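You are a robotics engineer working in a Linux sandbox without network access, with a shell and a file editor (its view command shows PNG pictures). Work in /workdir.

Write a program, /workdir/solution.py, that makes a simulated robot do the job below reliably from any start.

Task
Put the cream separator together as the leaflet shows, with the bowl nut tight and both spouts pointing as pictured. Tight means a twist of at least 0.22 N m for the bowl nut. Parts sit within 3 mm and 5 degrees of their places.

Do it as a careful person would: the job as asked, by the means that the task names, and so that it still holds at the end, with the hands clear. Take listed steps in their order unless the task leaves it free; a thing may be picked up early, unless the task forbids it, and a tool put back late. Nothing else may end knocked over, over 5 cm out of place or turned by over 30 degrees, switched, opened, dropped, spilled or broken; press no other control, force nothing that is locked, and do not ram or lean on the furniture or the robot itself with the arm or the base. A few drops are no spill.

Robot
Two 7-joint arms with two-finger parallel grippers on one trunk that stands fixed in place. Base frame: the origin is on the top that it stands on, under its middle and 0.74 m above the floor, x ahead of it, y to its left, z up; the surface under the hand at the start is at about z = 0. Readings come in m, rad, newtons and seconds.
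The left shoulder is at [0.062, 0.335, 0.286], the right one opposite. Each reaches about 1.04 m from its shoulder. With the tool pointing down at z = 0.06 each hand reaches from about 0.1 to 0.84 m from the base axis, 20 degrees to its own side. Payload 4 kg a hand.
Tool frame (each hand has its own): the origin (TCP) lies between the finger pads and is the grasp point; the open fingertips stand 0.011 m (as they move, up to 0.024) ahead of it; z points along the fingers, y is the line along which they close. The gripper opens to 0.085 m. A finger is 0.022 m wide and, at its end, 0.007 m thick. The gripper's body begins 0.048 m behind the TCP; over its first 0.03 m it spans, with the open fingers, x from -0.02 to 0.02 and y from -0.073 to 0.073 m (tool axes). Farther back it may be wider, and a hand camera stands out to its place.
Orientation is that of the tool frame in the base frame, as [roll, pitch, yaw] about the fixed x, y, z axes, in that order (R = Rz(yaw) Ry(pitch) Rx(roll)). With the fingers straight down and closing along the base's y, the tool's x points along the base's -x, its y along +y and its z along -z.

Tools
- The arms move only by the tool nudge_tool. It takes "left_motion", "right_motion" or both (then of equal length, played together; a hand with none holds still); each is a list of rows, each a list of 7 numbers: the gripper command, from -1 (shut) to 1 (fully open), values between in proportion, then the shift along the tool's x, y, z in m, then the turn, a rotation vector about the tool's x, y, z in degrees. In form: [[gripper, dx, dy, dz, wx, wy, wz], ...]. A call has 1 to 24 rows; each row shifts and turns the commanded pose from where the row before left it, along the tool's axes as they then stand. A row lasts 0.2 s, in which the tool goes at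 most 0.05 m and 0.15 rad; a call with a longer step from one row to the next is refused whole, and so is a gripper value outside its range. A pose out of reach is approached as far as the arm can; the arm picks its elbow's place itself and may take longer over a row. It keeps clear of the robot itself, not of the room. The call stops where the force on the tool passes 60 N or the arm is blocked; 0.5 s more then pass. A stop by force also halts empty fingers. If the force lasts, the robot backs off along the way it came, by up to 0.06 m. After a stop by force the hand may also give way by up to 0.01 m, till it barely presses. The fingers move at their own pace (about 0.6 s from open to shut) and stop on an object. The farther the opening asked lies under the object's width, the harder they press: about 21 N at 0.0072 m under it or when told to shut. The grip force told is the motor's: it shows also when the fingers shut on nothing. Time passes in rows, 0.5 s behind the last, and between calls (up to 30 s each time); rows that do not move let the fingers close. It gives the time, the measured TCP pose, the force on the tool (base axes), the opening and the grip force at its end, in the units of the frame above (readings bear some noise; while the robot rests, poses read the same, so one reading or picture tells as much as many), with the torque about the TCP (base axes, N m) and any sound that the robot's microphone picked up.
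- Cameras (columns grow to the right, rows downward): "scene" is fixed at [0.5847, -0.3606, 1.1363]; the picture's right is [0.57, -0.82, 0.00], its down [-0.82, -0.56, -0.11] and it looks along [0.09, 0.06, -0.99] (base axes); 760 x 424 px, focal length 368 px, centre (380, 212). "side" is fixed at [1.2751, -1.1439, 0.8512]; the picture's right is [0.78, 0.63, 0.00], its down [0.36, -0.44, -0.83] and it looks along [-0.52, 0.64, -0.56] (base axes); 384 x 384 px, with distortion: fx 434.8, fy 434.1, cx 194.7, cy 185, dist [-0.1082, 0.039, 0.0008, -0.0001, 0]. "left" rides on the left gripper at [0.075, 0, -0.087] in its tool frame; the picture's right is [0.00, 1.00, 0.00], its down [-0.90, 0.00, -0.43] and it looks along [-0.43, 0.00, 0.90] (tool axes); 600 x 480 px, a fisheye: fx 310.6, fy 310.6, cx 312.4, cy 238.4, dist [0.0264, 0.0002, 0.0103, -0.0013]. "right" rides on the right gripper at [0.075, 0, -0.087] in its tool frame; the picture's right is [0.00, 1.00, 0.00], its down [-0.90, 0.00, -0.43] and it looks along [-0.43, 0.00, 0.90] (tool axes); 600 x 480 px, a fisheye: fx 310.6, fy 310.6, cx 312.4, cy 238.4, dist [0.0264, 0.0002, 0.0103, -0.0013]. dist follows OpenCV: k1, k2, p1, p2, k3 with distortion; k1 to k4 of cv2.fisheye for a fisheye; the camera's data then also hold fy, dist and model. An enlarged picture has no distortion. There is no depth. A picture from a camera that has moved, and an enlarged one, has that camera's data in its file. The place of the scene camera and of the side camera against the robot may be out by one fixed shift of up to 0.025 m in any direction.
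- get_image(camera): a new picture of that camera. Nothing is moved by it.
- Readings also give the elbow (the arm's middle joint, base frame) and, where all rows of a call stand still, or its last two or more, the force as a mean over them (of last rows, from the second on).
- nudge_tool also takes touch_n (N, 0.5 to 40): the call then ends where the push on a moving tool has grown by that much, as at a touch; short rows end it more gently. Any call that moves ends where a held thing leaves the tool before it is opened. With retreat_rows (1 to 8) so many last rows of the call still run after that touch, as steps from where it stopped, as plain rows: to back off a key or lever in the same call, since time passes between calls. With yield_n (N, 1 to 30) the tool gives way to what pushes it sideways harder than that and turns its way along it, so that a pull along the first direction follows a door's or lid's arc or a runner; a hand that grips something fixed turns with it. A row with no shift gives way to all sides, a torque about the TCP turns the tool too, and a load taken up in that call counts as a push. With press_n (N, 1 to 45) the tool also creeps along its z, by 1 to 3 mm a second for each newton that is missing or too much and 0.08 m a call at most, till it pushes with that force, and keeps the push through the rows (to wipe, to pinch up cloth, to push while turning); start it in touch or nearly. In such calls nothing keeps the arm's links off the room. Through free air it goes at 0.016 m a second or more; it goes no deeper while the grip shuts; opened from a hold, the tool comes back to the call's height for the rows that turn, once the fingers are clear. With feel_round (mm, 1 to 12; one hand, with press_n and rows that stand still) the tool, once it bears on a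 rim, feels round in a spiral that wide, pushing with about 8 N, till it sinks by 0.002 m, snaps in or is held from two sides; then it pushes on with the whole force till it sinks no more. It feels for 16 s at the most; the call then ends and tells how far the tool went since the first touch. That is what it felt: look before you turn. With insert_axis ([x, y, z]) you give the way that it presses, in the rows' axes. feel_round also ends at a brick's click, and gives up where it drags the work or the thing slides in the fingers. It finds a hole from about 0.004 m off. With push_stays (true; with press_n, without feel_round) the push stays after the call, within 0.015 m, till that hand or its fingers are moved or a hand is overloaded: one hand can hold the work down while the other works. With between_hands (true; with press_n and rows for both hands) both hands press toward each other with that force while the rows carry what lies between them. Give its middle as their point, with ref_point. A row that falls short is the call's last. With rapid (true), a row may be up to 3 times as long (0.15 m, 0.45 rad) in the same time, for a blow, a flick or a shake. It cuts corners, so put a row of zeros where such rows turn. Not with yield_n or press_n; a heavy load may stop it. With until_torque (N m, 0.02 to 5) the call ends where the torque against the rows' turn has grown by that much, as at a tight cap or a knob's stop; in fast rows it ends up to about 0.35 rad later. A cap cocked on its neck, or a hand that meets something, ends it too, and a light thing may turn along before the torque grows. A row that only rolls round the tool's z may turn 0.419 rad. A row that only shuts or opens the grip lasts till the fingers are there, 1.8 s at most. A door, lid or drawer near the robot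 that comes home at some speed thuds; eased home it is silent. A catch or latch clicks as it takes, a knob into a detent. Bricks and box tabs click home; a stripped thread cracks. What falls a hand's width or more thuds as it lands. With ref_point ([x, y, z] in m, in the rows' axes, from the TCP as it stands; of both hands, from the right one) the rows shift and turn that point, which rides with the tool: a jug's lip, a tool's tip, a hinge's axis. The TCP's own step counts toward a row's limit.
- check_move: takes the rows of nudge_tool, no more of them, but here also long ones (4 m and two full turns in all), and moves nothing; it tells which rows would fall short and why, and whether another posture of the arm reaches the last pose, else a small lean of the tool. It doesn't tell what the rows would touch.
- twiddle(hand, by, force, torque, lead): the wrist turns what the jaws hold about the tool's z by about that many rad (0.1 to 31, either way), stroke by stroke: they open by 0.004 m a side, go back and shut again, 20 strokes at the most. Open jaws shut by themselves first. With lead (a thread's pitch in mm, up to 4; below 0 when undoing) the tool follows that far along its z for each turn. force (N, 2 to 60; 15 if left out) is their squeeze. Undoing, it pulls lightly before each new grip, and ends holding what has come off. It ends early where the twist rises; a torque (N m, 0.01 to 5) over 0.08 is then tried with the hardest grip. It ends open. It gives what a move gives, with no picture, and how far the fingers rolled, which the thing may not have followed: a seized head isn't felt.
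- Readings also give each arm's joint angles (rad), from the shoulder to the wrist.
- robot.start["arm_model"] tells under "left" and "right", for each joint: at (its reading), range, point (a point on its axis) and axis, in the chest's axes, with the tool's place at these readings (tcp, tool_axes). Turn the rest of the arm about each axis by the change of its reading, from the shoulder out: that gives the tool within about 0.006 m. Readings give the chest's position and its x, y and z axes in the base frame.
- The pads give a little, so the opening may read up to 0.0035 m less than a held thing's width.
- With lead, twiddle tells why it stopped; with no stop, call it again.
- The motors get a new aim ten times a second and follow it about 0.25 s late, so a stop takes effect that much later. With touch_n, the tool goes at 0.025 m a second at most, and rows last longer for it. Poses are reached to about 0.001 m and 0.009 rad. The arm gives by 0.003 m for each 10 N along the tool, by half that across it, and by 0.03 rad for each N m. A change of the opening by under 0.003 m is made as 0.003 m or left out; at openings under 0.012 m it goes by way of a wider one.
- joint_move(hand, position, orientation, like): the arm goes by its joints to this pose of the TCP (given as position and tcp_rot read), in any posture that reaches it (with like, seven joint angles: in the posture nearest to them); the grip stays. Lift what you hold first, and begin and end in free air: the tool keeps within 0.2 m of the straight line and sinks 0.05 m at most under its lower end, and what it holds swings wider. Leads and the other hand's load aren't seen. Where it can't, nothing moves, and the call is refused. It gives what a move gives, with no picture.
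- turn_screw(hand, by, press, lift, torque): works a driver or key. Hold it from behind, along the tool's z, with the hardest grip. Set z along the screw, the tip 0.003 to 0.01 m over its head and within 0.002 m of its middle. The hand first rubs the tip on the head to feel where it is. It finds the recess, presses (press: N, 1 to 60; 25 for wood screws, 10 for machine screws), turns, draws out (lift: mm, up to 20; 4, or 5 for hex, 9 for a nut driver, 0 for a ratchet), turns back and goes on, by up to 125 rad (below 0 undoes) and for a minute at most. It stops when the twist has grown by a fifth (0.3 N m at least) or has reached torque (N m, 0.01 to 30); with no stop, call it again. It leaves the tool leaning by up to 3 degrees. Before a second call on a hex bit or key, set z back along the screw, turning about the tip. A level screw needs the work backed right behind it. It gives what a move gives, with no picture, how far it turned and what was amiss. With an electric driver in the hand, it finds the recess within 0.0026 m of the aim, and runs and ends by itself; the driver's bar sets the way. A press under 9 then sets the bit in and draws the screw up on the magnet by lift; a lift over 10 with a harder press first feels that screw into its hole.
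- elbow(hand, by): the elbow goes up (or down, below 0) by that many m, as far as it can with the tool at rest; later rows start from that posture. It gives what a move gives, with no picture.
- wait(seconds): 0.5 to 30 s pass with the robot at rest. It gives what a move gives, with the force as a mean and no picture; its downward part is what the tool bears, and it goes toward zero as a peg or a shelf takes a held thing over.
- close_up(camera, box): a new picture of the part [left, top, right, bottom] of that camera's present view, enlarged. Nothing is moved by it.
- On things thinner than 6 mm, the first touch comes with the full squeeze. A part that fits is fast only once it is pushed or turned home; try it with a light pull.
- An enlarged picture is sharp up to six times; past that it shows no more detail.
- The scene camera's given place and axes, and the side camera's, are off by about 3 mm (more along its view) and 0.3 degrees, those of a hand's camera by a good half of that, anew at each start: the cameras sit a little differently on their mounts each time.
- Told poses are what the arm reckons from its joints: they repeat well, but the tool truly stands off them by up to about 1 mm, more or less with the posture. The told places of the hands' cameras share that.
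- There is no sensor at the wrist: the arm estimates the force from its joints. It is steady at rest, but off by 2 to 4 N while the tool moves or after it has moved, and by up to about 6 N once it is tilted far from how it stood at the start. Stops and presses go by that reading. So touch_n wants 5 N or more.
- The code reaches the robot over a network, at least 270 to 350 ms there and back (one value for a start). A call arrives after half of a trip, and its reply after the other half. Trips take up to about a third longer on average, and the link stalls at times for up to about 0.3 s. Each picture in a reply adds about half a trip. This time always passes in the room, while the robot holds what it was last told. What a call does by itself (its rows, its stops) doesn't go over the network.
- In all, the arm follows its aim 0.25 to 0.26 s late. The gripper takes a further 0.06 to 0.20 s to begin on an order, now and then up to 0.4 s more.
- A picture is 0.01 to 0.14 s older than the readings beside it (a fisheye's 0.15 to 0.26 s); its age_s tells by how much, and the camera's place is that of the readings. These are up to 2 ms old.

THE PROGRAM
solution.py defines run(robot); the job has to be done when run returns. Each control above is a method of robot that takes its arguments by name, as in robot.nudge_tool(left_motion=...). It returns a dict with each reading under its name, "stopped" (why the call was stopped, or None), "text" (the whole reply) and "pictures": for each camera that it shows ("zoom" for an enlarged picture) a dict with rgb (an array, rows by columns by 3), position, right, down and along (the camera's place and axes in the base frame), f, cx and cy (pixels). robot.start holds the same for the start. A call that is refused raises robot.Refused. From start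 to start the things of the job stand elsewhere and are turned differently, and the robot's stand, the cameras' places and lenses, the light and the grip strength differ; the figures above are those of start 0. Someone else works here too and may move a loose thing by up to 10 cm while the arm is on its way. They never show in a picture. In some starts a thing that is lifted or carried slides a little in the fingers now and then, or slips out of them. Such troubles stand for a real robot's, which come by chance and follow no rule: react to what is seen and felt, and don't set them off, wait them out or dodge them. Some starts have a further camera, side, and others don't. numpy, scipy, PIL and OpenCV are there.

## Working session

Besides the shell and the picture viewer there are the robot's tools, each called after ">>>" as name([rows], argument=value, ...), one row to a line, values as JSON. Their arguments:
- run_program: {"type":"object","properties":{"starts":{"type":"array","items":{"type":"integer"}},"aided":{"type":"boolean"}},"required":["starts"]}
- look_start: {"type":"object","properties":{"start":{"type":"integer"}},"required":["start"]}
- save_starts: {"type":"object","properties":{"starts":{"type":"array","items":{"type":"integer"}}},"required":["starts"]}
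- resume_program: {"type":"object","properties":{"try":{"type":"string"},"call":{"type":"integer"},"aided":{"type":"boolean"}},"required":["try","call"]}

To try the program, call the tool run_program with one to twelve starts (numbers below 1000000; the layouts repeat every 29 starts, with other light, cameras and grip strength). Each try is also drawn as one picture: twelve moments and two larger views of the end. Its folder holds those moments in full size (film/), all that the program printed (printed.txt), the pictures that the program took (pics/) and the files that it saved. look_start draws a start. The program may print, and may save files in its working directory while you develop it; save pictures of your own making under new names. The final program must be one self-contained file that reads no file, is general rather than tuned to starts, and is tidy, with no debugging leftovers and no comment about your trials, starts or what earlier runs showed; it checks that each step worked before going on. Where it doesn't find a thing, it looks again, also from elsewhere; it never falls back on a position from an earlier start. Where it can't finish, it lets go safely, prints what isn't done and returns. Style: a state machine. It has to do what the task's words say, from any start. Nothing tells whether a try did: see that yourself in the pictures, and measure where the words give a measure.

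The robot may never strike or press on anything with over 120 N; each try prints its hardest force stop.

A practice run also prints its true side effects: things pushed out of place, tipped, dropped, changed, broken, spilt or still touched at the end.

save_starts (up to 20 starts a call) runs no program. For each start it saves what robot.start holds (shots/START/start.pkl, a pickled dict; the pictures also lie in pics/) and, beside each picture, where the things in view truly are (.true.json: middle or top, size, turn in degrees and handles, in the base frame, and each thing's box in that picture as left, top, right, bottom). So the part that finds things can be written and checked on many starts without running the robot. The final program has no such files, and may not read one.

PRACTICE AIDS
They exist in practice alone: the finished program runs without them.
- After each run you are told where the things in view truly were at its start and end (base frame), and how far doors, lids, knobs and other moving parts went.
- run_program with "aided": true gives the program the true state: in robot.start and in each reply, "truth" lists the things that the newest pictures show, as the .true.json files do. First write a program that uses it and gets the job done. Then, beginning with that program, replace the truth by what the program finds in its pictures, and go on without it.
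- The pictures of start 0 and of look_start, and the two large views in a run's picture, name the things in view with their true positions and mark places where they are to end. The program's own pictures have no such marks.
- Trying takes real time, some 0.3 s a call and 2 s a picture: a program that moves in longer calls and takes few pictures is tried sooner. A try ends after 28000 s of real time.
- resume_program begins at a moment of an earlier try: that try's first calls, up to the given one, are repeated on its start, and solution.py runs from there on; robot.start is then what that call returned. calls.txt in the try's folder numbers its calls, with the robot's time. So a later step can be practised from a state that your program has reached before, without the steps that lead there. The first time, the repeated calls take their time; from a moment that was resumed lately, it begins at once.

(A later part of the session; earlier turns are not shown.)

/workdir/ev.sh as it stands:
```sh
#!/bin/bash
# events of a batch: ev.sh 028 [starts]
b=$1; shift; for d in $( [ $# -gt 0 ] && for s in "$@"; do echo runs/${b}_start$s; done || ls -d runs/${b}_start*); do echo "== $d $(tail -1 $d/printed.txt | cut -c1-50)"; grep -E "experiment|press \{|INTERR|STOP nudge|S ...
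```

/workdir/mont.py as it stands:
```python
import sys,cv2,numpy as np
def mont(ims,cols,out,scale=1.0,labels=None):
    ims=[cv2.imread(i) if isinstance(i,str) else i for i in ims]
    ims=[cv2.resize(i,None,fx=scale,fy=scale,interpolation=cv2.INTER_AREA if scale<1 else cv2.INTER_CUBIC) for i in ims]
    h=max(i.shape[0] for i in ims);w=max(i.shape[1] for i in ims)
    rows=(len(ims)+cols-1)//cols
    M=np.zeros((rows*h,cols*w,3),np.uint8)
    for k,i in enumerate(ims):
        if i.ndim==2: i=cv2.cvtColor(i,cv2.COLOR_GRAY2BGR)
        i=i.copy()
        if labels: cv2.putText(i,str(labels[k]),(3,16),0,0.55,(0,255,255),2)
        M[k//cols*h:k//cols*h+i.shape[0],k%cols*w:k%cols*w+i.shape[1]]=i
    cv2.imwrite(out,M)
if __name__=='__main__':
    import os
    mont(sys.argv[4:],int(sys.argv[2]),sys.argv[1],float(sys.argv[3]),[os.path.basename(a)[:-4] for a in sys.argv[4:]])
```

>>> run_program(starts=[53,54,55,56,57,58,59,60,61,62,63,64])

```text
start 53: the program ran to its end; ended at 1108 s after 426 calls; force stops 0; side effects: none; picture: runs/037_start53/film.png
truly, at the start (base frame, m): separator stand middle [0.5, -0.19, 0.048], turned 90.0 degrees; bowl bottom middle [0.492, -0.405, 0.054], turned 91.0 degrees; bowl gasket middle [0.66, -0.323, 0.024], turned 91.0 degrees; milk distributor middle [0.494, -0.483, 0.032], turned 91.0 degrees; cone disc middle [0.581, -0.559, 0.029], turned 91.0 degrees; cone disc middle [0.582, -0.637, 0.029], turned 91.0 degrees; cone disc middle [0.579, -0.481, 0.029], turned 91.0 degrees; cone disc middle [0.667, -0.635, 0.029], turned 91.0 degrees; cone disc middle [0.666, -0.557, 0.029], turned 91.0 degrees; cone disc middle [0.664, -0.479, 0.029], turned 91.0 degrees; copper top disc middle [0.577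, -0.403, 0.035], turned 91.0 degrees; bowl hood middle [0.496, -0.561, 0.039], turned 91.0 degrees; skim milk spout middle [0.625, 0.007, 0.033], turned 142.0 degrees; cream spout middle [0.631, 0.172, 0.04], turned -91.0 degrees; float chamber middle [0.449, -0.022, 0.028], turned 94.0 degrees; milk float middle [0.662, -0.401, 0.022], turned 91.0 degrees
truly, at the end (base frame, m): separator stand middle [0.5, -0.19, 0.048], turned 90.0 degrees; bowl bottom middle [0.543, -0.19, 0.12], turned 87.0 degrees; bowl gasket middle [0.543, -0.19, 0.085], turned 96.0 degrees; milk distributor middle [0.543, -0.19, 0.113], turned 89.0 degrees; cone disc middle [0.544, -0.19, 0.107], turned 90.0 degrees; cone disc middle [0.543, -0.19, 0.113], turned 88.0 degrees; cone disc middle [0.543, -0.19, 0.1], turned 90.0 degrees; cone disc middle [0.544, -0.19, 0.116], turned 91.0 degrees; cone disc middle [0.544, -0.19, 0.11], turned 89.0 degrees; cone disc middle [0.544, -0.19, 0.103], turned 91.0 degrees; copper top disc middle [0.544, -0.19, 0.126], turned 88.0 degrees; bowl hood middle [0.543, -0.189, 0.116], turned 88.0 degrees; skim milk spout middle [0.557, -0.21, 0.097], turned -55.0 degrees; cream spout middle [0.556, -0.168, 0.142], turned 55.0 degrees; float chamber middle [0.542, -0.189, 0.182], turned 95.0 degrees; milk float middle [0.541, -0.188, 0.187], turned 91.0 degrees
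The separator is assembled.

start 54: the program ran to its end; ended at 1066 s after 414 calls; force stops 0; side effects: none; picture: runs/037_start54/film.png
truly, at the start (base frame, m): separator stand middle [0.498, -0.194, 0.048], turned 89.0 degrees; bowl bottom middle [0.47, -0.411, 0.054], turned 92.0 degrees; bowl gasket middle [0.638, -0.328, 0.024], turned 92.0 degrees; milk distributor middle [0.473, -0.489, 0.032], turned 92.0 degrees; cone disc middle [0.56, -0.565, 0.029], turned 92.0 degrees; cone disc middle [0.563, -0.643, 0.029], turned 92.0 degrees; cone disc middle [0.558, -0.487, 0.029], turned 92.0 degrees; cone disc middle [0.648, -0.64, 0.029], turned 92.0 degrees; cone disc middle [0.645, -0.562, 0.029], turned 92.0 degrees; cone disc middle [0.643, -0.484, 0.029], turned 92.0 degrees; copper top disc middle [0.555, -0.409, 0.035], turned 92.0 degrees; bowl hood middle [0.475, -0.567, 0.039], turned 92.0 degrees; skim milk spout middle [0.626, -0.004, 0.033], turned 141.0 degrees; cream spout middle [0.636, 0.161, 0.04], turned -92.0 degrees; float chamber middle [0.449, -0.029, 0.028], turned 93.0 degrees; milk float middle [0.64, -0.406, 0.022], turned 92.0 degrees
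truly, at the end (base frame, m): separator stand middle [0.498, -0.194, 0.048], turned 89.0 degrees; bowl bottom middle [0.541, -0.195, 0.12], turned 86.0 degrees; bowl gasket middle [0.541, -0.195, 0.085], turned 96.0 degrees; milk distributor middle [0.541, -0.195, 0.113], turned 89.0 degrees; cone disc middle [0.542, -0.195, 0.107], turned 91.0 degrees; cone disc middle [0.542, -0.195, 0.113], turned 91.0 degrees; cone disc middle [0.541, -0.195, 0.1], turned 90.0 degrees; cone disc middle [0.542, -0.195, 0.116], turned 90.0 degrees; cone disc middle [0.542, -0.195, 0.11], turned 91.0 degrees; cone disc middle [0.541, -0.195, 0.103], turned 92.0 degrees; copper top disc middle [0.542, -0.195, 0.126], turned 90.0 degrees; bowl hood middle [0.541, -0.195, 0.116], turned 90.0 degrees; skim milk spout middle [0.554, -0.215, 0.097], turned -56.0 degrees; cream spout middle [0.555, -0.174, 0.142], turned 54.0 degrees; float chamber middle [0.54, -0.194, 0.182], turned 94.0 degrees; milk float middle [0.54, -0.194, 0.187], turned 93.0 degrees
The separator is assembled.

start 55: the program ran to its end; ended at 1074 s after 416 calls; force stops 0; side effects: none; picture: runs/037_start55/film.png
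truly, at the start (base frame, m): separator stand middle [0.511, -0.196, 0.048], turned 90.0 degrees; bowl bottom middle [0.484, -0.405, 0.054], turned 87.0 degrees; bowl gasket middle [0.658, -0.335, 0.024], turned 87.0 degrees; milk distributor middle [0.481, -0.483, 0.032], turned 87.0 degrees; cone disc middle [0.562, -0.565, 0.029], turned 87.0 degrees; cone disc middle [0.559, -0.643, 0.029], turned 87.0 degrees; cone disc middle [0.566, -0.487, 0.029], turned 87.0 degrees; cone disc middle [0.644, -0.647, 0.029], turned 87.0 degrees; cone disc middle [0.647, -0.569, 0.029], turned 87.0 degrees; cone disc middle [0.651, -0.491, 0.029], turned 87.0 degrees; copper top disc middle [0.569, -0.409, 0.035], turned 87.0 degrees; bowl hood middle [0.478, -0.561, 0.039], turned 87.0 degrees; skim milk spout middle [0.622, -0.014, 0.033], turned 140.0 degrees; cream spout middle [0.634, 0.152, 0.04], turned -93.0 degrees; float chamber middle [0.445, -0.037, 0.028], turned 92.0 degrees; milk float middle [0.654, -0.413, 0.022], turned 87.0 degrees
truly, at the end (base frame, m): separator stand middle [0.511, -0.196, 0.048], turned 90.0 degrees; bowl bottom middle [0.554, -0.196, 0.12], turned 87.0 degrees; bowl gasket middle [0.554, -0.195, 0.085], turned 97.0 degrees; milk distributor middle [0.554, -0.196, 0.113], turned 84.0 degrees; cone disc middle [0.554, -0.196, 0.107], turned 84.0 degrees; cone disc middle [0.554, -0.196, 0.113], turned 83.0 degrees; cone disc middle [0.554, -0.196, 0.1], turned 84.0 degrees; cone disc middle [0.554, -0.196, 0.116], turned 84.0 degrees; cone disc middle [0.554, -0.196, 0.11], turned 84.0 degrees; cone disc middle [0.554, -0.196, 0.103], turned 83.0 degrees; copper top disc middle [0.554, -0.196, 0.126], turned 83.0 degrees; bowl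 hood middle [0.553, -0.195, 0.116], turned 84.0 degrees; skim milk spout middle [0.568, -0.215, 0.097], turned -55.0 degrees; cream spout middle [0.568, -0.174, 0.142], turned 56.0 degrees; float chamber middle [0.554, -0.194, 0.182], turned 93.0 degrees; milk float middle [0.554, -0.194, 0.187], turned 87.0 degrees
The separator is assembled.

start 56: the program ran to its end; ended at 1109 s after 429 calls; force stops 0; side effects: none; picture: runs/037_start56/film.png
truly, at the start (base frame, m): separator stand middle [0.498, -0.19, 0.048], turned 88.0 degrees; bowl bottom middle [0.487, -0.409, 0.054], turned 88.0 degrees; bowl gasket middle [0.66, -0.338, 0.024], turned 88.0 degrees; milk distributor middle [0.483, -0.487, 0.032], turned 88.0 degrees; cone disc middle [0.565, -0.568, 0.029], turned 88.0 degrees; cone disc middle [0.562, -0.646, 0.029], turned 88.0 degrees; cone disc middle [0.568, -0.49, 0.029], turned 88.0 degrees; cone disc middle [0.647, -0.65, 0.029], turned 88.0 degrees; cone disc middle [0.65, -0.572, 0.029], turned 88.0 degrees; cone disc middle [0.653, -0.494, 0.029], turned 88.0 degrees; copper top disc middle [0.571, -0.412, 0.035], turned 88.0 degrees; bowl hood middle [0.48, -0.565, 0.039], turned 88.0 degrees; skim milk spout middle [0.644, 0.008, 0.033], turned 144.0 degrees; cream spout middle [0.645, 0.174, 0.04], turned -89.0 degrees; float chamber middle [0.469, -0.026, 0.028], turned 96.0 degrees; milk float middle [0.656, -0.416, 0.022], turned 88.0 degrees
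truly, at the end (base frame, m): separator stand middle [0.498, -0.19, 0.048], turned 88.0 degrees; bowl bottom middle [0.541, -0.191, 0.12], turned 83.0 degrees; bowl gasket middle [0.541, -0.191, 0.085], turned 94.0 degrees; milk distributor middle [0.541, -0.191, 0.113], turned 82.0 degrees; cone disc middle [0.541, -0.191, 0.107], turned 82.0 degrees; cone disc middle [0.541, -0.191, 0.113], turned 83.0 degrees; cone disc middle [0.541, -0.192, 0.1], turned 82.0 degrees; cone disc middle [0.541, -0.191, 0.116], turned 83.0 degrees; cone disc middle [0.541, -0.192, 0.11], turned 82.0 degrees; cone disc middle [0.541, -0.192, 0.103], turned 82.0 degrees; copper top disc middle [0.541, -0.191, 0.126], turned 83.0 degrees; bowl hood middle [0.541, -0.192, 0.116], turned 83.0 degrees; skim milk spout middle [0.555, -0.211, 0.097], turned -57.0 degrees; cream spout middle [0.556, -0.171, 0.142], turned 54.0 degrees; float chamber middle [0.543, -0.191, 0.182], turned 95.0 degrees; milk float middle [0.542, -0.192, 0.187], turned 88.0 degrees
The separator is assembled.

start 57: the program ran to its end; ended at 1132 s after 434 calls; force stops 0; side effects: none; picture: runs/037_start57/film.png
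truly, at the start (base frame, m): separator stand middle [0.5, -0.19, 0.048], turned 90.0 degrees; bowl bottom middle [0.514, -0.404, 0.054], turned 87.0 degrees; bowl gasket middle [0.688, -0.334, 0.024], turned 87.0 degrees; milk distributor middle [0.511, -0.482, 0.032], turned 87.0 degrees; cone disc middle [0.592, -0.564, 0.029], turned 87.0 degrees; cone disc middle [0.588, -0.642, 0.029], turned 87.0 degrees; cone disc middle [0.596, -0.486, 0.029], turned 87.0 degrees; cone disc middle [0.673, -0.646, 0.029], turned 87.0 degrees; cone disc middle [0.677, -0.568, 0.029], turned 87.0 degrees; cone disc middle [0.681, -0.49, 0.029], turned 87.0 degrees; copper top disc middle [0.599, -0.408, 0.035], turned 87.0 degrees; bowl hood middle [0.507, -0.56, 0.039], turned 87.0 degrees; skim milk spout middle [0.621, 0.002, 0.033], turned 137.0 degrees; cream spout middle [0.642, 0.166, 0.04], turned -96.0 degrees; float chamber middle [0.443, -0.012, 0.028], turned 89.0 degrees; milk float middle [0.684, -0.412, 0.022], turned 87.0 degrees
truly, at the end (base frame, m): separator stand middle [0.5, -0.19, 0.048], turned 90.0 degrees; bowl bottom middle [0.543, -0.19, 0.12], turned 88.0 degrees; bowl gasket middle [0.543, -0.19, 0.085], turned 95.0 degrees; milk distributor middle [0.543, -0.19, 0.113], turned 78.0 degrees; cone disc middle [0.543, -0.19, 0.107], turned 84.0 degrees; cone disc middle [0.543, -0.19, 0.113], turned 86.0 degrees; cone disc middle [0.543, -0.19, 0.1], turned 85.0 degrees; cone disc middle [0.543, -0.19, 0.116], turned 86.0 degrees; cone disc middle [0.543, -0.19, 0.11], turned 85.0 degrees; cone disc middle [0.543, -0.19, 0.103], turned 85.0 degrees; copper top disc middle [0.544, -0.19, 0.126], turned 85.0 degrees; bowl hood middle [0.543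, -0.19, 0.116], turned 86.0 degrees; skim milk spout middle [0.556, -0.21, 0.097], turned -55.0 degrees; cream spout middle [0.555, -0.169, 0.142], turned 56.0 degrees; float chamber middle [0.543, -0.19, 0.182], turned 88.0 degrees; milk float middle [0.542, -0.189, 0.187], turned 87.0 degrees
The separator is assembled.

start 58: the program ran to its end; ended at 1263 s after 446 calls; force stops 0; side effects: none; picture: runs/037_start58/film.png
truly, at the start (base frame, m): separator stand middle [0.506, -0.191, 0.048], turned 92.0 degrees; bowl bottom middle [0.499, -0.408, 0.054], turned 86.0 degrees; bowl gasket middle [0.674, -0.342, 0.024], turned 86.0 degrees; milk distributor middle [0.494, -0.486, 0.032], turned 86.0 degrees; cone disc middle [0.573, -0.57, 0.029], turned 86.0 degrees; cone disc middle [0.568, -0.648, 0.029], turned 86.0 degrees; cone disc middle [0.579, -0.492, 0.029], turned 86.0 degrees; cone disc middle [0.653, -0.654, 0.029], turned 86.0 degrees; cone disc middle [0.658, -0.576, 0.029], turned 86.0 degrees; cone disc middle [0.664, -0.498, 0.029], turned 86.0 degrees; copper top disc middle [0.584, -0.414, 0.035], turned 86.0 degrees; bowl hood middle [0.489, -0.564, 0.039], turned 86.0 degrees; skim milk spout middle [0.625, 0.006, 0.033], turned 136.0 degrees; cream spout middle [0.649, 0.17, 0.04], turned -97.0 degrees; float chamber middle [0.447, -0.005, 0.028], turned 88.0 degrees; milk float middle [0.669, -0.42, 0.022], turned 86.0 degrees
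truly, at the end (base frame, m): separator stand middle [0.506, -0.191, 0.048], turned 92.0 degrees; bowl bottom middle [0.549, -0.19, 0.12], turned 87.0 degrees; bowl gasket middle [0.549, -0.19, 0.085], turned 98.0 degrees; milk distributor middle [0.55, -0.19, 0.113], turned 84.0 degrees; cone disc middle [0.55, -0.191, 0.107], turned 83.0 degrees; cone disc middle [0.55, -0.191, 0.113], turned 84.0 degrees; cone disc middle [0.55, -0.191, 0.1], turned 83.0 degrees; cone disc middle [0.55, -0.191, 0.116], turned 83.0 degrees; cone disc middle [0.55, -0.191, 0.11], turned 84.0 degrees; cone disc middle [0.55, -0.191, 0.103], turned 84.0 degrees; copper top disc middle [0.55, -0.191, 0.126], turned 84.0 degrees; bowl hood middle [0.55, -0.191, 0.116], turned 84.0 degrees; skim milk spout middle [0.564, -0.21, 0.097], turned -53.0 degrees; cream spout middle [0.563, -0.169, 0.142], turned 58.0 degrees; float chamber middle [0.55, -0.191, 0.182], turned 88.0 degrees; milk float middle [0.549, -0.191, 0.187], turned 86.0 degrees
The separator is assembled.

start 59: the program ran to its end; ended at 1083 s after 420 calls; force stops 0; side effects: none; picture: runs/037_start59/film.png
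truly, at the start (base frame, m): separator stand middle [0.5, -0.19, 0.048], turned 90.0 degrees; bowl bottom middle [0.48, -0.402, 0.054], turned 86.0 degrees; bowl gasket middle [0.654, -0.335, 0.024], turned 86.0 degrees; milk distributor middle [0.475, -0.48, 0.032], turned 86.0 degrees; cone disc middle [0.555, -0.563, 0.029], turned 86.0 degrees; cone disc middle [0.55, -0.641, 0.029], turned 86.0 degrees; cone disc middle [0.56, -0.485, 0.029], turned 86.0 degrees; cone disc middle [0.635, -0.646, 0.029], turned 86.0 degrees; cone disc middle [0.64, -0.568, 0.029], turned 86.0 degrees; cone disc middle [0.645, -0.491, 0.029], turned 86.0 degrees; copper top disc middle [0.565, -0.407, 0.035], turned 86.0 degrees; bowl hood middle [0.47, -0.558, 0.039], turned 86.0 degrees; skim milk spout middle [0.619, 0.003, 0.033], turned 143.0 degrees; cream spout middle [0.623, 0.168, 0.04], turned -90.0 degrees; float chamber middle [0.443, -0.029, 0.028], turned 95.0 degrees; milk float middle [0.649, -0.413, 0.022], turned 86.0 degrees
truly, at the end (base frame, m): separator stand middle [0.5, -0.19, 0.048], turned 90.0 degrees; bowl bottom middle [0.543, -0.19, 0.12], turned -4.0 degrees; bowl gasket middle [0.543, -0.19, 0.085], turned 88.0 degrees; milk distributor middle [0.543, -0.19, 0.113], turned 81.0 degrees; cone disc middle [0.544, -0.191, 0.107], turned 80.0 degrees; cone disc middle [0.544, -0.191, 0.113], turned 79.0 degrees; cone disc middle [0.543, -0.191, 0.1], turned 79.0 degrees; cone disc middle [0.544, -0.191, 0.116], turned 78.0 degrees; cone disc middle [0.544, -0.191, 0.11], turned 80.0 degrees; cone disc middle [0.544, -0.191, 0.103], turned 79.0 degrees; copper top disc middle [0.544, -0.19, 0.126], turned 80.0 degrees; bowl hood middle [0.543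, -0.19, 0.116], turned 80.0 degrees; skim milk spout middle [0.558, -0.209, 0.097], turned -54.0 degrees; cream spout middle [0.557, -0.17, 0.142], turned 55.0 degrees; float chamber middle [0.544, -0.19, 0.182], turned 94.0 degrees; milk float middle [0.543, -0.19, 0.187], turned 86.0 degrees
The separator is assembled.

start 60: the program ran to its end; ended at 1098 s after 406 calls; force stops 0; side effects: none; picture: runs/037_start60/film.png
truly, at the start (base frame, m): separator stand middle [0.5, -0.19, 0.048], turned 90.0 degrees; bowl bottom middle [0.502, -0.408, 0.054], turned 92.0 degrees; bowl gasket middle [0.669, -0.324, 0.024], turned 92.0 degrees; milk distributor middle [0.505, -0.486, 0.032], turned 92.0 degrees; cone disc middle [0.592, -0.56, 0.029], turned 92.0 degrees; cone disc middle [0.595, -0.638, 0.029], turned 92.0 degrees; cone disc middle [0.589, -0.483, 0.029], turned 92.0 degrees; cone disc middle [0.68, -0.635, 0.029], turned 92.0 degrees; cone disc middle [0.677, -0.557, 0.029], turned 92.0 degrees; cone disc middle [0.674, -0.479, 0.029], turned 92.0 degrees; copper top disc middle [0.587, -0.405, 0.035], turned 92.0 degrees; bowl hood middle [0.507, -0.564, 0.039], turned 92.0 degrees; skim milk spout middle [0.623, -0.004, 0.033], turned 141.0 degrees; cream spout middle [0.633, 0.162, 0.04], turned -92.0 degrees; float chamber middle [0.447, -0.03, 0.028], turned 93.0 degrees; milk float middle [0.672, -0.402, 0.022], turned 92.0 degrees
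truly, at the end (base frame, m): separator stand middle [0.5, -0.19, 0.048], turned 90.0 degrees; bowl bottom middle [0.543, -0.19, 0.12], turned 86.0 degrees; bowl gasket middle [0.543, -0.189, 0.085], turned 91.0 degrees; milk distributor middle [0.544, -0.19, 0.113], turned 88.0 degrees; cone disc middle [0.544, -0.19, 0.107], turned 88.0 degrees; cone disc middle [0.544, -0.19, 0.113], turned 88.0 degrees; cone disc middle [0.544, -0.19, 0.1], turned 89.0 degrees; cone disc middle [0.544, -0.19, 0.116], turned 89.0 degrees; cone disc middle [0.544, -0.19, 0.11], turned 88.0 degrees; cone disc middle [0.544, -0.19, 0.103], turned 88.0 degrees; copper top disc middle [0.544, -0.19, 0.126], turned 88.0 degrees; bowl hood middle [0.544, -0.189, 0.116], turned 87.0 degrees; skim milk spout middle [0.557, -0.209, 0.097], turned -54.0 degrees; cream spout middle [0.556, -0.168, 0.142], turned 56.0 degrees; float chamber middle [0.543, -0.189, 0.182], turned 93.0 degrees; milk float middle [0.542, -0.189, 0.187], turned 96.0 degrees
The separator is assembled.

start 61: the program ran to its end; ended at 1099 s after 424 calls; force stops 0; side effects: none; picture: runs/037_start61/film.png
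truly, at the start (base frame, m): separator stand middle [0.509, -0.191, 0.048], turned 92.0 degrees; bowl bottom middle [0.495, -0.412, 0.054], turned 90.0 degrees; bowl gasket middle [0.665, -0.334, 0.024], turned 90.0 degrees; milk distributor middle [0.495, -0.49, 0.032], turned 90.0 degrees; cone disc middle [0.58, -0.568, 0.029], turned 90.0 degrees; cone disc middle [0.58, -0.646, 0.029], turned 90.0 degrees; cone disc middle [0.58, -0.49, 0.029], turned 90.0 degrees; cone disc middle [0.665, -0.646, 0.029], turned 90.0 degrees; cone disc middle [0.665, -0.568, 0.029], turned 90.0 degrees; cone disc middle [0.665, -0.49, 0.029], turned 90.0 degrees; copper top disc middle [0.58, -0.412, 0.035], turned 90.0 degrees; bowl hood middle [0.495, -0.568, 0.039], turned 90.0 degrees; skim milk spout middle [0.634, 0.001, 0.033], turned 138.0 degrees; cream spout middle [0.653, 0.165, 0.04], turned -95.0 degrees; float chamber middle [0.457, -0.015, 0.028], turned 90.0 degrees; milk float middle [0.665, -0.412, 0.022], turned 90.0 degrees
truly, at the end (base frame, m): separator stand middle [0.509, -0.191, 0.048], turned 92.0 degrees; bowl bottom middle [0.552, -0.189, 0.12], turned 86.0 degrees; bowl gasket middle [0.552, -0.188, 0.085], turned 89.0 degrees; milk distributor middle [0.552, -0.189, 0.113], turned 83.0 degrees; cone disc middle [0.553, -0.189, 0.107], turned 84.0 degrees; cone disc middle [0.553, -0.189, 0.113], turned 83.0 degrees; cone disc middle [0.552, -0.189, 0.1], turned 83.0 degrees; cone disc middle [0.553, -0.189, 0.116], turned 83.0 degrees; cone disc middle [0.552, -0.189, 0.11], turned 83.0 degrees; cone disc middle [0.553, -0.189, 0.103], turned 83.0 degrees; copper top disc middle [0.553, -0.189, 0.126], turned 83.0 degrees; bowl hood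 middle [0.552, -0.188, 0.116], turned 83.0 degrees; skim milk spout middle [0.567, -0.208, 0.097], turned -53.0 degrees; cream spout middle [0.566, -0.169, 0.142], turned 57.0 degrees; float chamber middle [0.552, -0.19, 0.182], turned 91.0 degrees; milk float middle [0.552, -0.19, 0.187], turned 90.0 degrees
The separator is assembled.

start 62: the program ran to its end; ended at 1065 s after 404 calls; force stops 0; side effects: none; picture: runs/037_start62/film.png
truly, at the start (base frame, m): separator stand middle [0.5, -0.188, 0.048], turned 91.0 degrees; bowl bottom middle [0.508, -0.41, 0.054], turned 87.0 degrees; bowl gasket middle [0.681, -0.34, 0.024], turned 87.0 degrees; milk distributor middle [0.504, -0.487, 0.032], turned 87.0 degrees; cone disc middle [0.585, -0.569, 0.029], turned 87.0 degrees; cone disc middle [0.581, -0.647, 0.029], turned 87.0 degrees; cone disc middle [0.589, -0.492, 0.029], turned 87.0 degrees; cone disc middle [0.666, -0.651, 0.029], turned 87.0 degrees; cone disc middle [0.67, -0.574, 0.029], turned 87.0 degrees; cone disc middle [0.674, -0.496, 0.029], turned 87.0 degrees; copper top disc middle [0.593, -0.414, 0.035], turned 87.0 degrees; bowl hood middle [0.5, -0.565, 0.039], turned 87.0 degrees; skim milk spout middle [0.634, -0.005, 0.033], turned 138.0 degrees; cream spout middle [0.652, 0.16, 0.04], turned -95.0 degrees; float chamber middle [0.457, -0.022, 0.028], turned 90.0 degrees; milk float middle [0.678, -0.418, 0.022], turned 87.0 degrees
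truly, at the end (base frame, m): separator stand middle [0.5, -0.188, 0.048], turned 91.0 degrees; bowl bottom middle [0.543, -0.188, 0.12], turned 87.0 degrees; bowl gasket middle [0.543, -0.188, 0.085], turned 95.0 degrees; milk distributor middle [0.543, -0.188, 0.113], turned 87.0 degrees; cone disc middle [0.543, -0.188, 0.107], turned 87.0 degrees; cone disc middle [0.543, -0.188, 0.113], turned 87.0 degrees; cone disc middle [0.543, -0.187, 0.1], turned 86.0 degrees; cone disc middle [0.543, -0.188, 0.116], turned 87.0 degrees; cone disc middle [0.543, -0.188, 0.11], turned 87.0 degrees; cone disc middle [0.543, -0.188, 0.103], turned 87.0 degrees; copper top disc middle [0.543, -0.188, 0.126], turned 88.0 degrees; bowl hood middle [0.543, -0.187, 0.116], turned 87.0 degrees; skim milk spout middle [0.557, -0.208, 0.097], turned -55.0 degrees; cream spout middle [0.556, -0.167, 0.142], turned 56.0 degrees; float chamber middle [0.542, -0.187, 0.182], turned 90.0 degrees; milk float middle [0.541, -0.187, 0.187], turned 87.0 degrees
The separator is assembled.

start 63: the program ran to its end; ended at 1118 s after 442 calls; force stops 0; side effects: none; picture: runs/037_start63/film.png
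truly, at the start (base frame, m): separator stand middle [0.492, -0.189, 0.048], turned 88.0 degrees; bowl bottom middle [0.495, -0.412, 0.054], turned 90.0 degrees; bowl gasket middle [0.665, -0.334, 0.024], turned 90.0 degrees; milk distributor middle [0.495, -0.49, 0.032], turned 90.0 degrees; cone disc middle [0.58, -0.568, 0.029], turned 90.0 degrees; cone disc middle [0.58, -0.646, 0.029], turned 90.0 degrees; cone disc middle [0.58, -0.49, 0.029], turned 90.0 degrees; cone disc middle [0.665, -0.646, 0.029], turned 90.0 degrees; cone disc middle [0.665, -0.568, 0.029], turned 90.0 degrees; cone disc middle [0.665, -0.49, 0.029], turned 90.0 degrees; copper top disc middle [0.58, -0.412, 0.035], turned 90.0 degrees; bowl hood middle [0.495, -0.568, 0.039], turned 90.0 degrees; skim milk spout middle [0.625, -0.001, 0.033], turned 138.0 degrees; cream spout middle [0.643, 0.163, 0.04], turned -95.0 degrees; float chamber middle [0.447, -0.018, 0.028], turned 90.0 degrees; milk float middle [0.665, -0.412, 0.022], turned 90.0 degrees
truly, at the end (base frame, m): separator stand middle [0.492, -0.189, 0.048], turned 88.0 degrees; bowl bottom middle [0.535, -0.19, 0.12], turned 85.0 degrees; bowl gasket middle [0.536, -0.19, 0.085], turned 94.0 degrees; milk distributor middle [0.535, -0.19, 0.113], turned 86.0 degrees; cone disc middle [0.536, -0.19, 0.107], turned 87.0 degrees; cone disc middle [0.536, -0.19, 0.113], turned 87.0 degrees; cone disc middle [0.536, -0.19, 0.1], turned 87.0 degrees; cone disc middle [0.535, -0.19, 0.116], turned 87.0 degrees; cone disc middle [0.536, -0.19, 0.11], turned 87.0 degrees; cone disc middle [0.536, -0.19, 0.103], turned 87.0 degrees; copper top disc middle [0.536, -0.19, 0.126], turned 88.0 degrees; bowl hood middle [0.535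, -0.19, 0.116], turned 87.0 degrees; skim milk spout middle [0.548, -0.21, 0.097], turned -57.0 degrees; cream spout middle [0.549, -0.169, 0.142], turned 53.0 degrees; float chamber middle [0.535, -0.188, 0.182], turned 90.0 degrees; milk float middle [0.534, -0.189, 0.187], turned 91.0 degrees
The separator is assembled.

start 64: the program ran to its end; ended at 1134 s after 433 calls; force stops 0; side effects: none; picture: runs/037_start64/film.png
truly, at the start (base frame, m): separator stand middle [0.5, -0.19, 0.048], turned 90.0 degrees; bowl bottom middle [0.505, -0.414, 0.054], turned 88.0 degrees; bowl gasket middle [0.678, -0.342, 0.024], turned 88.0 degrees; milk distributor middle [0.503, -0.492, 0.032], turned 88.0 degrees; cone disc middle [0.585, -0.572, 0.029], turned 88.0 degrees; cone disc middle [0.582, -0.65, 0.029], turned 88.0 degrees; cone disc middle [0.588, -0.495, 0.029], turned 88.0 degrees; cone disc middle [0.667, -0.653, 0.029], turned 88.0 degrees; cone disc middle [0.67, -0.575, 0.029], turned 88.0 degrees; cone disc middle [0.673, -0.497, 0.029], turned 88.0 degrees; copper top disc middle [0.59, -0.417, 0.035], turned 88.0 degrees; bowl hood middle [0.5, -0.57, 0.039], turned 88.0 degrees; skim milk spout middle [0.625, 0.0, 0.033], turned 137.0 degrees; cream spout middle [0.646, 0.164, 0.04], turned -96.0 degrees; float chamber middle [0.447, -0.014, 0.028], turned 89.0 degrees; milk float middle [0.675, -0.419, 0.022], turned 88.0 degrees
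truly, at the end (base frame, m): separator stand middle [0.5, -0.19, 0.048], turned 90.0 degrees; bowl bottom middle [0.543, -0.19, 0.12], turned 86.0 degrees; bowl gasket middle [0.543, -0.19, 0.085], turned 100.0 degrees; milk distributor middle [0.544, -0.19, 0.113], turned 84.0 degrees; cone disc middle [0.544, -0.191, 0.107], turned 85.0 degrees; cone disc middle [0.544, -0.191, 0.113], turned 82.0 degrees; cone disc middle [0.544, -0.191, 0.1], turned 85.0 degrees; cone disc middle [0.544, -0.191, 0.116], turned 83.0 degrees; cone disc middle [0.544, -0.191, 0.11], turned 83.0 degrees; cone disc middle [0.544, -0.191, 0.103], turned 85.0 degrees; copper top disc middle [0.544, -0.191, 0.126], turned 78.0 degrees; bowl hood middle [0.544, -0.19, 0.116], turned 83.0 degrees; skim milk spout middle [0.558, -0.21, 0.097], turned -55.0 degrees; cream spout middle [0.557, -0.17, 0.142], turned 56.0 degrees; float chamber middle [0.545, -0.191, 0.182], turned 89.0 degrees; milk float middle [0.544, -0.19, 0.187], turned 85.0 degrees
The separator is assembled.
```

```bash
cd /workdir && cp -r src src_037 && W=140 ./ev.sh 037 | grep -v "STOP nudge_tool stopped in row . (right hand): the held thing left" ; for d in runs/037_start*; do echo -n "$d: "; grep -c "torque asked for" $d/log.txt | tr '\n' ' '; grep -E "fit verify (NUT|TANK|PLUG)" $d/log.txt | sed 's/.*verify //; s/ at \[[^]]*\]//' | tr '\n' ';'; echo; done
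```

```text
== runs/037_start53 The separator is assembled.
== runs/037_start54 The separator is assembled.
[118]   STOP nudge_tool stopped in row 3 (right hand): it sank and bears again, or is held from two sides; the commanded pose is now the mea
[118]   press {'press_n': 10, 'feel_round': 3} [ 537.1 -195.   115.2] [-3.126, -0.026, -0.012] [1.4, -0.1, -0.4] right joints allow a turn a
== runs/037_start55 The separator is assembled.
[390] align(17) -> SET_DOWN t=1020
== runs/037_start56 The separator is assembled.
[65] align(1) -> SET_DOWN t=221
== runs/037_start57 The separator is assembled.
[88] pick(2) INTERRUPTED the part left the fingers [ 509.7 -482.7   81.3] w 0.0 [-0.2  0.7  0.2  1.7 -0.2  0.8 -0.3]
[90] recover(2) -> SEARCH t=259
[92] search(2) -> CHOOSE t=261 DISC 677,-568,22 DISC 596,-485,22 DISC 592,-564,22 DISC 588,-641,22 DISC 680,-489,22 TANK 463,173,9 DISC 673,
[289] approach(12) -> LOCATE t=843
[291] locate(12) -> SEARCH t=845 right 60 1 False 228.25
[294] search(12) -> CHOOSE t=858 TANK 463,173,9 CREAM 642,190,10 CHAMBER 441,-7,0 FLOAT 684,-412,9 PLUG 502,-637,0 SKIM 608,-10,10
== runs/037_start58 The separator is assembled.
[234] choose(9) -> SEARCH t=634
[247] search(9) -> CHOOSE t=684 COPPER 585,-413,22 NUT 591,-332,0 FLOAT 669,-419,9 HOOD 490,-563,9 SKIM 642,-12,9 TANK 471,179,9 CHAMBER 445
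[338] approach(13) -> LOCATE t=1058
[340] locate(13) -> SEARCH t=1061 left 180 -1 False 180.00
[342] search(13) -> CHOOSE t=1068 FLOAT 669,-419,9 TANK 471,179,9 CHAMBER 445,-6,9 PLUG 483,-641,9 CREAM 641,115,11
== runs/037_start59 The separator is assembled.
[38]   TEXT nudge_tool n: [-0.0001, 0.0001, 0.2857] chest axes: [[1.0, 0.0, 0.0], [0.0, 1.0, 0.0], [0.0, 0.0, 1.0]] heard: thud stopped in r
[38] carry(0) INTERRUPTED the part left the fingers [ 498.6 -333.4  163.1] w 0.0 [ 0.3  0.5  0.4  1.8 -0.2  0.9  0.2]
[40] recover(0) -> SEARCH t=165
[42] search(0) -> CHOOSE t=168 TANK 446,155,11 DISTRIBUTOR 471,-480,11 COPPER 561,-407,23 DISC 556,-485,23 DISC 637,-567,23 DISC 642,-490,23
[59]   STOP nudge_tool stopped in row 13 (right hand): the torque grew by the amount asked; the commanded pose is now the measured one
[59]   press {'press_n': 6, 'until_torque': 0.15} [ 541.1 -189.1  142.7] [-3.131, -0.005, -0.436] [-0.9, 1.1, -0.3] right joints allow a tur
[61]   press {'press_n': 6, 'until_torque': 0.15} [ 541.5 -188.9  138.4] [-3.129, 0.005, -1.355] [0.1, 1.3, -1.0] right joints allow a turn 
== runs/037_start60 The separator is assembled.
== runs/037_start61 The separator is assembled.
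[66] carry(1) INTERRUPTED the part left the fingers [ 638.1 -331.9  151.6] w 0.0 [-0.9  1.  -0.8  1.6 -0.4  0.6  1.7]
[68] recover(1) -> SEARCH t=220
[70] search(1) -> CHOOSE t=225 DISTRIBUTOR 494,-491,11 DISC 579,-491,23 TANK 475,170,8 DISC 579,-569,23 DISC 664,-491,23 DISC 664,-569,23 CO
== runs/037_start62 The separator is assembled.
== runs/037_start63 The separator is assembled.
[381] choose(17) -> SEARCH t=993
[402] search(17) -> CHOOSE t=1037
[402] choose(17) -> SEARCH t=1037
[423] search(17) -> CHOOSE t=1083 PLUG 492,-645,0
== runs/037_start64 The separator is assembled.
[32] locate(0) -> SEARCH t=166 right 180 0 False 180.00
[34] search(0) -> CHOOSE t=172 DISC 586,-491,23 DISTRIBUTOR 501,-488,10 DISC 583,-569,23 DISC 671,-494,23 TANK 468,169,10 DISC 668,-572,23 D
[48]   STOP nudge_tool stopped in row 4 (right hand): the torque grew by the amount asked; the commanded pose is now the measured one
[48]   press {'press_n': 6, 'until_torque': 0.15} [ 542.5 -189.5  138.8] [-3.14, -0.009, -0.098] [-0.4, -3.2, -1.5] right joints allow a tur
[78] insert(1) -> CARRY t=257 [ 1.2  0.7 94.1] w 4.4
[157]   STOP nudge_tool stopped in row 3 (right hand): it sank and bears again, or is held from two sides; the commanded pose is now the mea
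[157]   press {'press_n': 10, 'feel_round': 3} [ 540.1 -190.4  119.2] [3.1, 0.0, 0.519] [1.1, -0.5, -1.1] right joints allow a turn about th
[179]   STOP nudge_tool stopped in row 3 (right hand): it sank and bears again, or is held from two sides; the commanded pose is now the mea
[179]   press {'press_n': 10, 'feel_round': 3} [ 543.  -189.7  123.3] [3.13, 0.003, 0.525] [-0.4, -1.3, 1.1] right joints allow a turn about
[231]   STOP nudge_tool stopped in row 12 (right hand): the held thing left the tool; the commanded pose is now the measured one
[231]   TEXT nudge_tool 0.0001, -0.0, 0.2858] chest axes: [[1.0, -0.0001, 0.0], [0.0001, 1.0, 0.0], [0.0, 0.0, 1.0]] heard: thud stopped in 
[231] carry(9) INTERRUPTED the part left the fingers [ 555.7 -245.5  212.1] w 0.0 [ 0.2  0.5  0.1  1.5 -0.   1.2 -0.1]
[233] recover(9) -> SEARCH t=572
[235] search(9) -> CHOOSE t=574 TANK 468,169,10 HOOD 497,-566,10 PLUG 494,-644,9 FLOAT 673,-416,10 CREAM 647,187,12 NUT 591,-335,10 CHAMBER 
runs/037_start53: 2 NUT d [ 1.  -1.4  0.5] tilt 0.4 0.86;TANK d [1.  0.1 0. ] tilt 0.1 0.96;PLUG d [ 1.2 -0.   0.7] tilt 2.9 0.87;
runs/037_start54: 2 NUT d [ 0.3 -0.6  0.3] tilt 1.2 0.76;TANK d [ 0.2 -0.7 -0.3] tilt 0.1 0.93;PLUG d [ 1.2 -0.9  0.2] tilt 3.2 0.82;
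runs/037_start55: 2 NUT d [-0.2 -0.8  1.3] tilt 0.0 0.84;TANK d [ 0.7 -0.4  0.7] tilt 0.2 0.91;PLUG d [2.3 0.  1.2] tilt 3.0 0.80;
runs/037_start56: 2 NUT d [-0.1 -0.1  0.7] tilt 0.4 0.75;TANK d [ 0.6 -0.1  0.2] tilt 0.3 0.95;PLUG d [ 0.3 -0.1  0.3] tilt 2.8 0.85;
runs/037_start57: 2 NUT d [ 1.2 -0.2 -0.3] tilt 0.4 0.89;TANK d [ 0.1 -0.  -0.9] tilt 0.0 0.89;PLUG d [ 1.4 -0.3 -1.7] tilt 2.3 0.84;
runs/037_start58: 2 NUT d [-0.4  0.   0.8] tilt 0.8 0.72;TANK d [ 1.  -0.2  0.1] tilt 0.2 0.92;PLUG d [ 1.6  0.9 -1.4] tilt 3.2 0.70;
runs/037_start59: 2 NUT d [ 1.3 -0.8  0.8] tilt 1.5 0.81;TANK d [ 0.2 -0.3  0.2] tilt 0.0 0.96;PLUG d [1.8 0.  0.6] tilt 2.4 0.78;
runs/037_start60: 2 NUT d [-0.2 -0.1  1.2] tilt 0.7 0.76;TANK d [ 0.1 -0.7  0.8] tilt 0.1 0.95;PLUG d [ 0.9 -0.8  1.2] tilt 3.2 0.84;
runs/037_start61: 2 NUT d [ 0.1 -0.1  1.3] tilt 0.4 0.83;TANK d [ 0.7 -0.2  0.3] tilt 0.1 0.96;PLUG d [ 0.4 -0.6  0.5] tilt 4.1 0.87;
runs/037_start62: 2 NUT d [ 0.8 -0.2  0.7] tilt 0.1 0.87;TANK d [ 0.4 -0.2  0.1] tilt 0.1 0.96;PLUG d [-2.6 -0.3 -0.7] tilt 2.8 0.78;
runs/037_start63: 2 NUT d [ 0.7 -0.8  0.4] tilt 0.2 0.87;TANK d [ 0.7  0.2 -0. ] tilt 0.1 0.96;PLUG d [0.7 0.5 0.5] tilt 2.7 0.86;
runs/037_start64: 2 NUT d [-0.3 -0.2  0.5] tilt 0.1 0.75;TANK d [ 0.8 -0.1  0.5] tilt 0.2 0.95;PLUG d [ 1.  -0.1  0.9] tilt 3.1 0.85;
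```

```bash
cd /workdir && python3 mont.py v/end037.png 4 0.5 $(for d in runs/037_start*; do ls $d/ov/*verify_17*.jpg | tail -1; done) && python3 -c "
from PIL import Image; print(Image.open('v/end037.png').size)"; python3 t27.py 037 | cut -c1-200
```

```text
(1200, 900)
0 guide [ 0.5 -0.2] [ 0.3  0.3] held [ 0.1  0.2  0.5] ins [ 0.3 -0.1] [ 0.2  0.3] verify-axis [ 0.4 -0.2] [ 0.3  0.4] verify-guide [-0.1  0.1] [ 0.1  0.2]
2 guide [ 0.4 -0.3] [ 0.5  0.5] held [-0.1  0.2 -1. ] ins [-0.1  0.3] [ 0.5  0.4] verify-axis [ 0.4 -0.1] [ 0.3  0.4] verify-guide [-0.   0.2] [ 0.3  0.4]
9 guide [-0.1  0. ] [ 0.6  0.6] held [ 0.   0.1  0.3] ins [ 0.2  0. ] [ 0.4  0.4] verify-axis [-0.   0.2] [ 0.6  0.5] verify-guide [ 0.1  0.2] [ 0.4  0.4]
10 guide [-0.1  0.1] [ 0.6  0.7] held [-0.4  0.2 -0. ] ins [ 0.3 -0.2] [ 0.3  0.4] verify-axis [ 0.3 -0.1] [ 0.7  0.7] verify-guide [ 0.4 -0.2] [ 0.3  0.5]
11 guide [-0. -0.] [ 0.6  0.6] held [ 0.   0.2 -0.1] ins [ 0.2 -0.2] [ 0.5  0.4] verify-axis [ 0.3 -0.4] [ 0.4  0.3] verify-guide [ 0.4 -0.4] [ 0.6  0.4]
12 guide [-0.3  0.1] [ 0.6  0.7] held [ 0.7 -1.2  0.3] ins [ 0.2 -0.2] [ 0.5  0.4] verify-axis [-0.1 -0.3] [ 1.4  1.7] verify-guide [ 0.2 -0.4] [ 1.2  1.7]
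13 guide [-0.1  0.1] [ 0.5  0.6] held [-0.3 -1.1 -0.7] ins [-0.1 -0.1] [ 0.5  0.3] verify-axis [ 0.3  0. ] [ 0.9  1.1] verify-guide [ 0.5 -0. ] [ 0.5  0.7]
14 guide [-0.1  0. ] [ 0.9  0.9] held [-0.   0.7 -0.7] ins [ 0.2 -0. ] [ 0.3  0.3] verify-axis [ 0.4 -0.1] [ 0.9  1. ] verify-guide [ 0.6 -0.1] [ 0.5  0.6]
15 guide [-0.1  0.1] [ 0.9  0.9] held [ 3.5  0.1 -3.8] ins [-0.  -0.1] [ 0.5  0.3] verify-axis [-0.4 -0.1] [ 0.8  1. ] verify-guide [-0.3 -0.1] [ 0.4  0.5]
16 guide [ 0.3 -0. ] [ 0.9  1.1] held [ 0.1 -1.4 -2.2] ins [ 0.1 -0.2] [ 0.4  0.4] verify-axis [ 0.5 -0.3] [ 0.9  0.9] verify-guide [ 0.5 -0.2] [ 0.3  0.3]
17 guide [ 0.7 -0.2] [ 0.9  1.1] held [-1.2  0.1 -0.2] ins [-0.  -0.1] [ 0.3  0.3] verify-axis [ 1.1 -0.2] [ 1.4  1.1] verify-guide [ 0.8 -0.1] [ 1.2  0.5]
12 ['60 1 False 222.50', '60 1 False 223', '60 1 False 225.25', '60 1 False 219.75', '60 1 False 229.50', '60 1 False 231.25', '60 1 False 222', '60 1 False 224.50', '60 1 False 229.50', '60 1 False 2
13 ['60 1 False 206.25', '60 1 False 209.50', '60 1 False 207.50', '60 1 False 201.50', '60 1 False 207.75', '105 1 False 260', '60 1 False 207', '60 1 False 202.25', '60 1 False 214', '60 1 False 213
14 ['180 -1 False 180', '180 -1 False 180', '180 -1 False 180', '180 -1 False 180', '180 1 False 180', '180 1 False 180', '180 -1 False 180', '180 -1 False 180', '180 1 False 180', '180 -1 False 180',
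15 ['180 0 False 180', '180 0 False 180', '180 0 False 180', '180 0 False 180', '180 0 False 180', '180 0 False 180', '180 0 False 180', '180 0 False 180', '180 0 False 180', '180 0 False 180', '180 0
16 ['180 1 False 180', '180 1 False 180', '180 1 False 180', '180 1 False 180', '180 1 False 180', '180 1 False 180', '180 1 False 180', '180 1 False 180', '180 1 False 180', '180 1 False 180', '180 1
17 ['180 0 False 180', '180 0 False 180', '180 0 False 180', '180 0 False 180', '180 0 False 180', '180 0 False 180', '180 0 False 180', '180 0 False 180', '180 0 False 180', '180 0 False 180', '180 0
```

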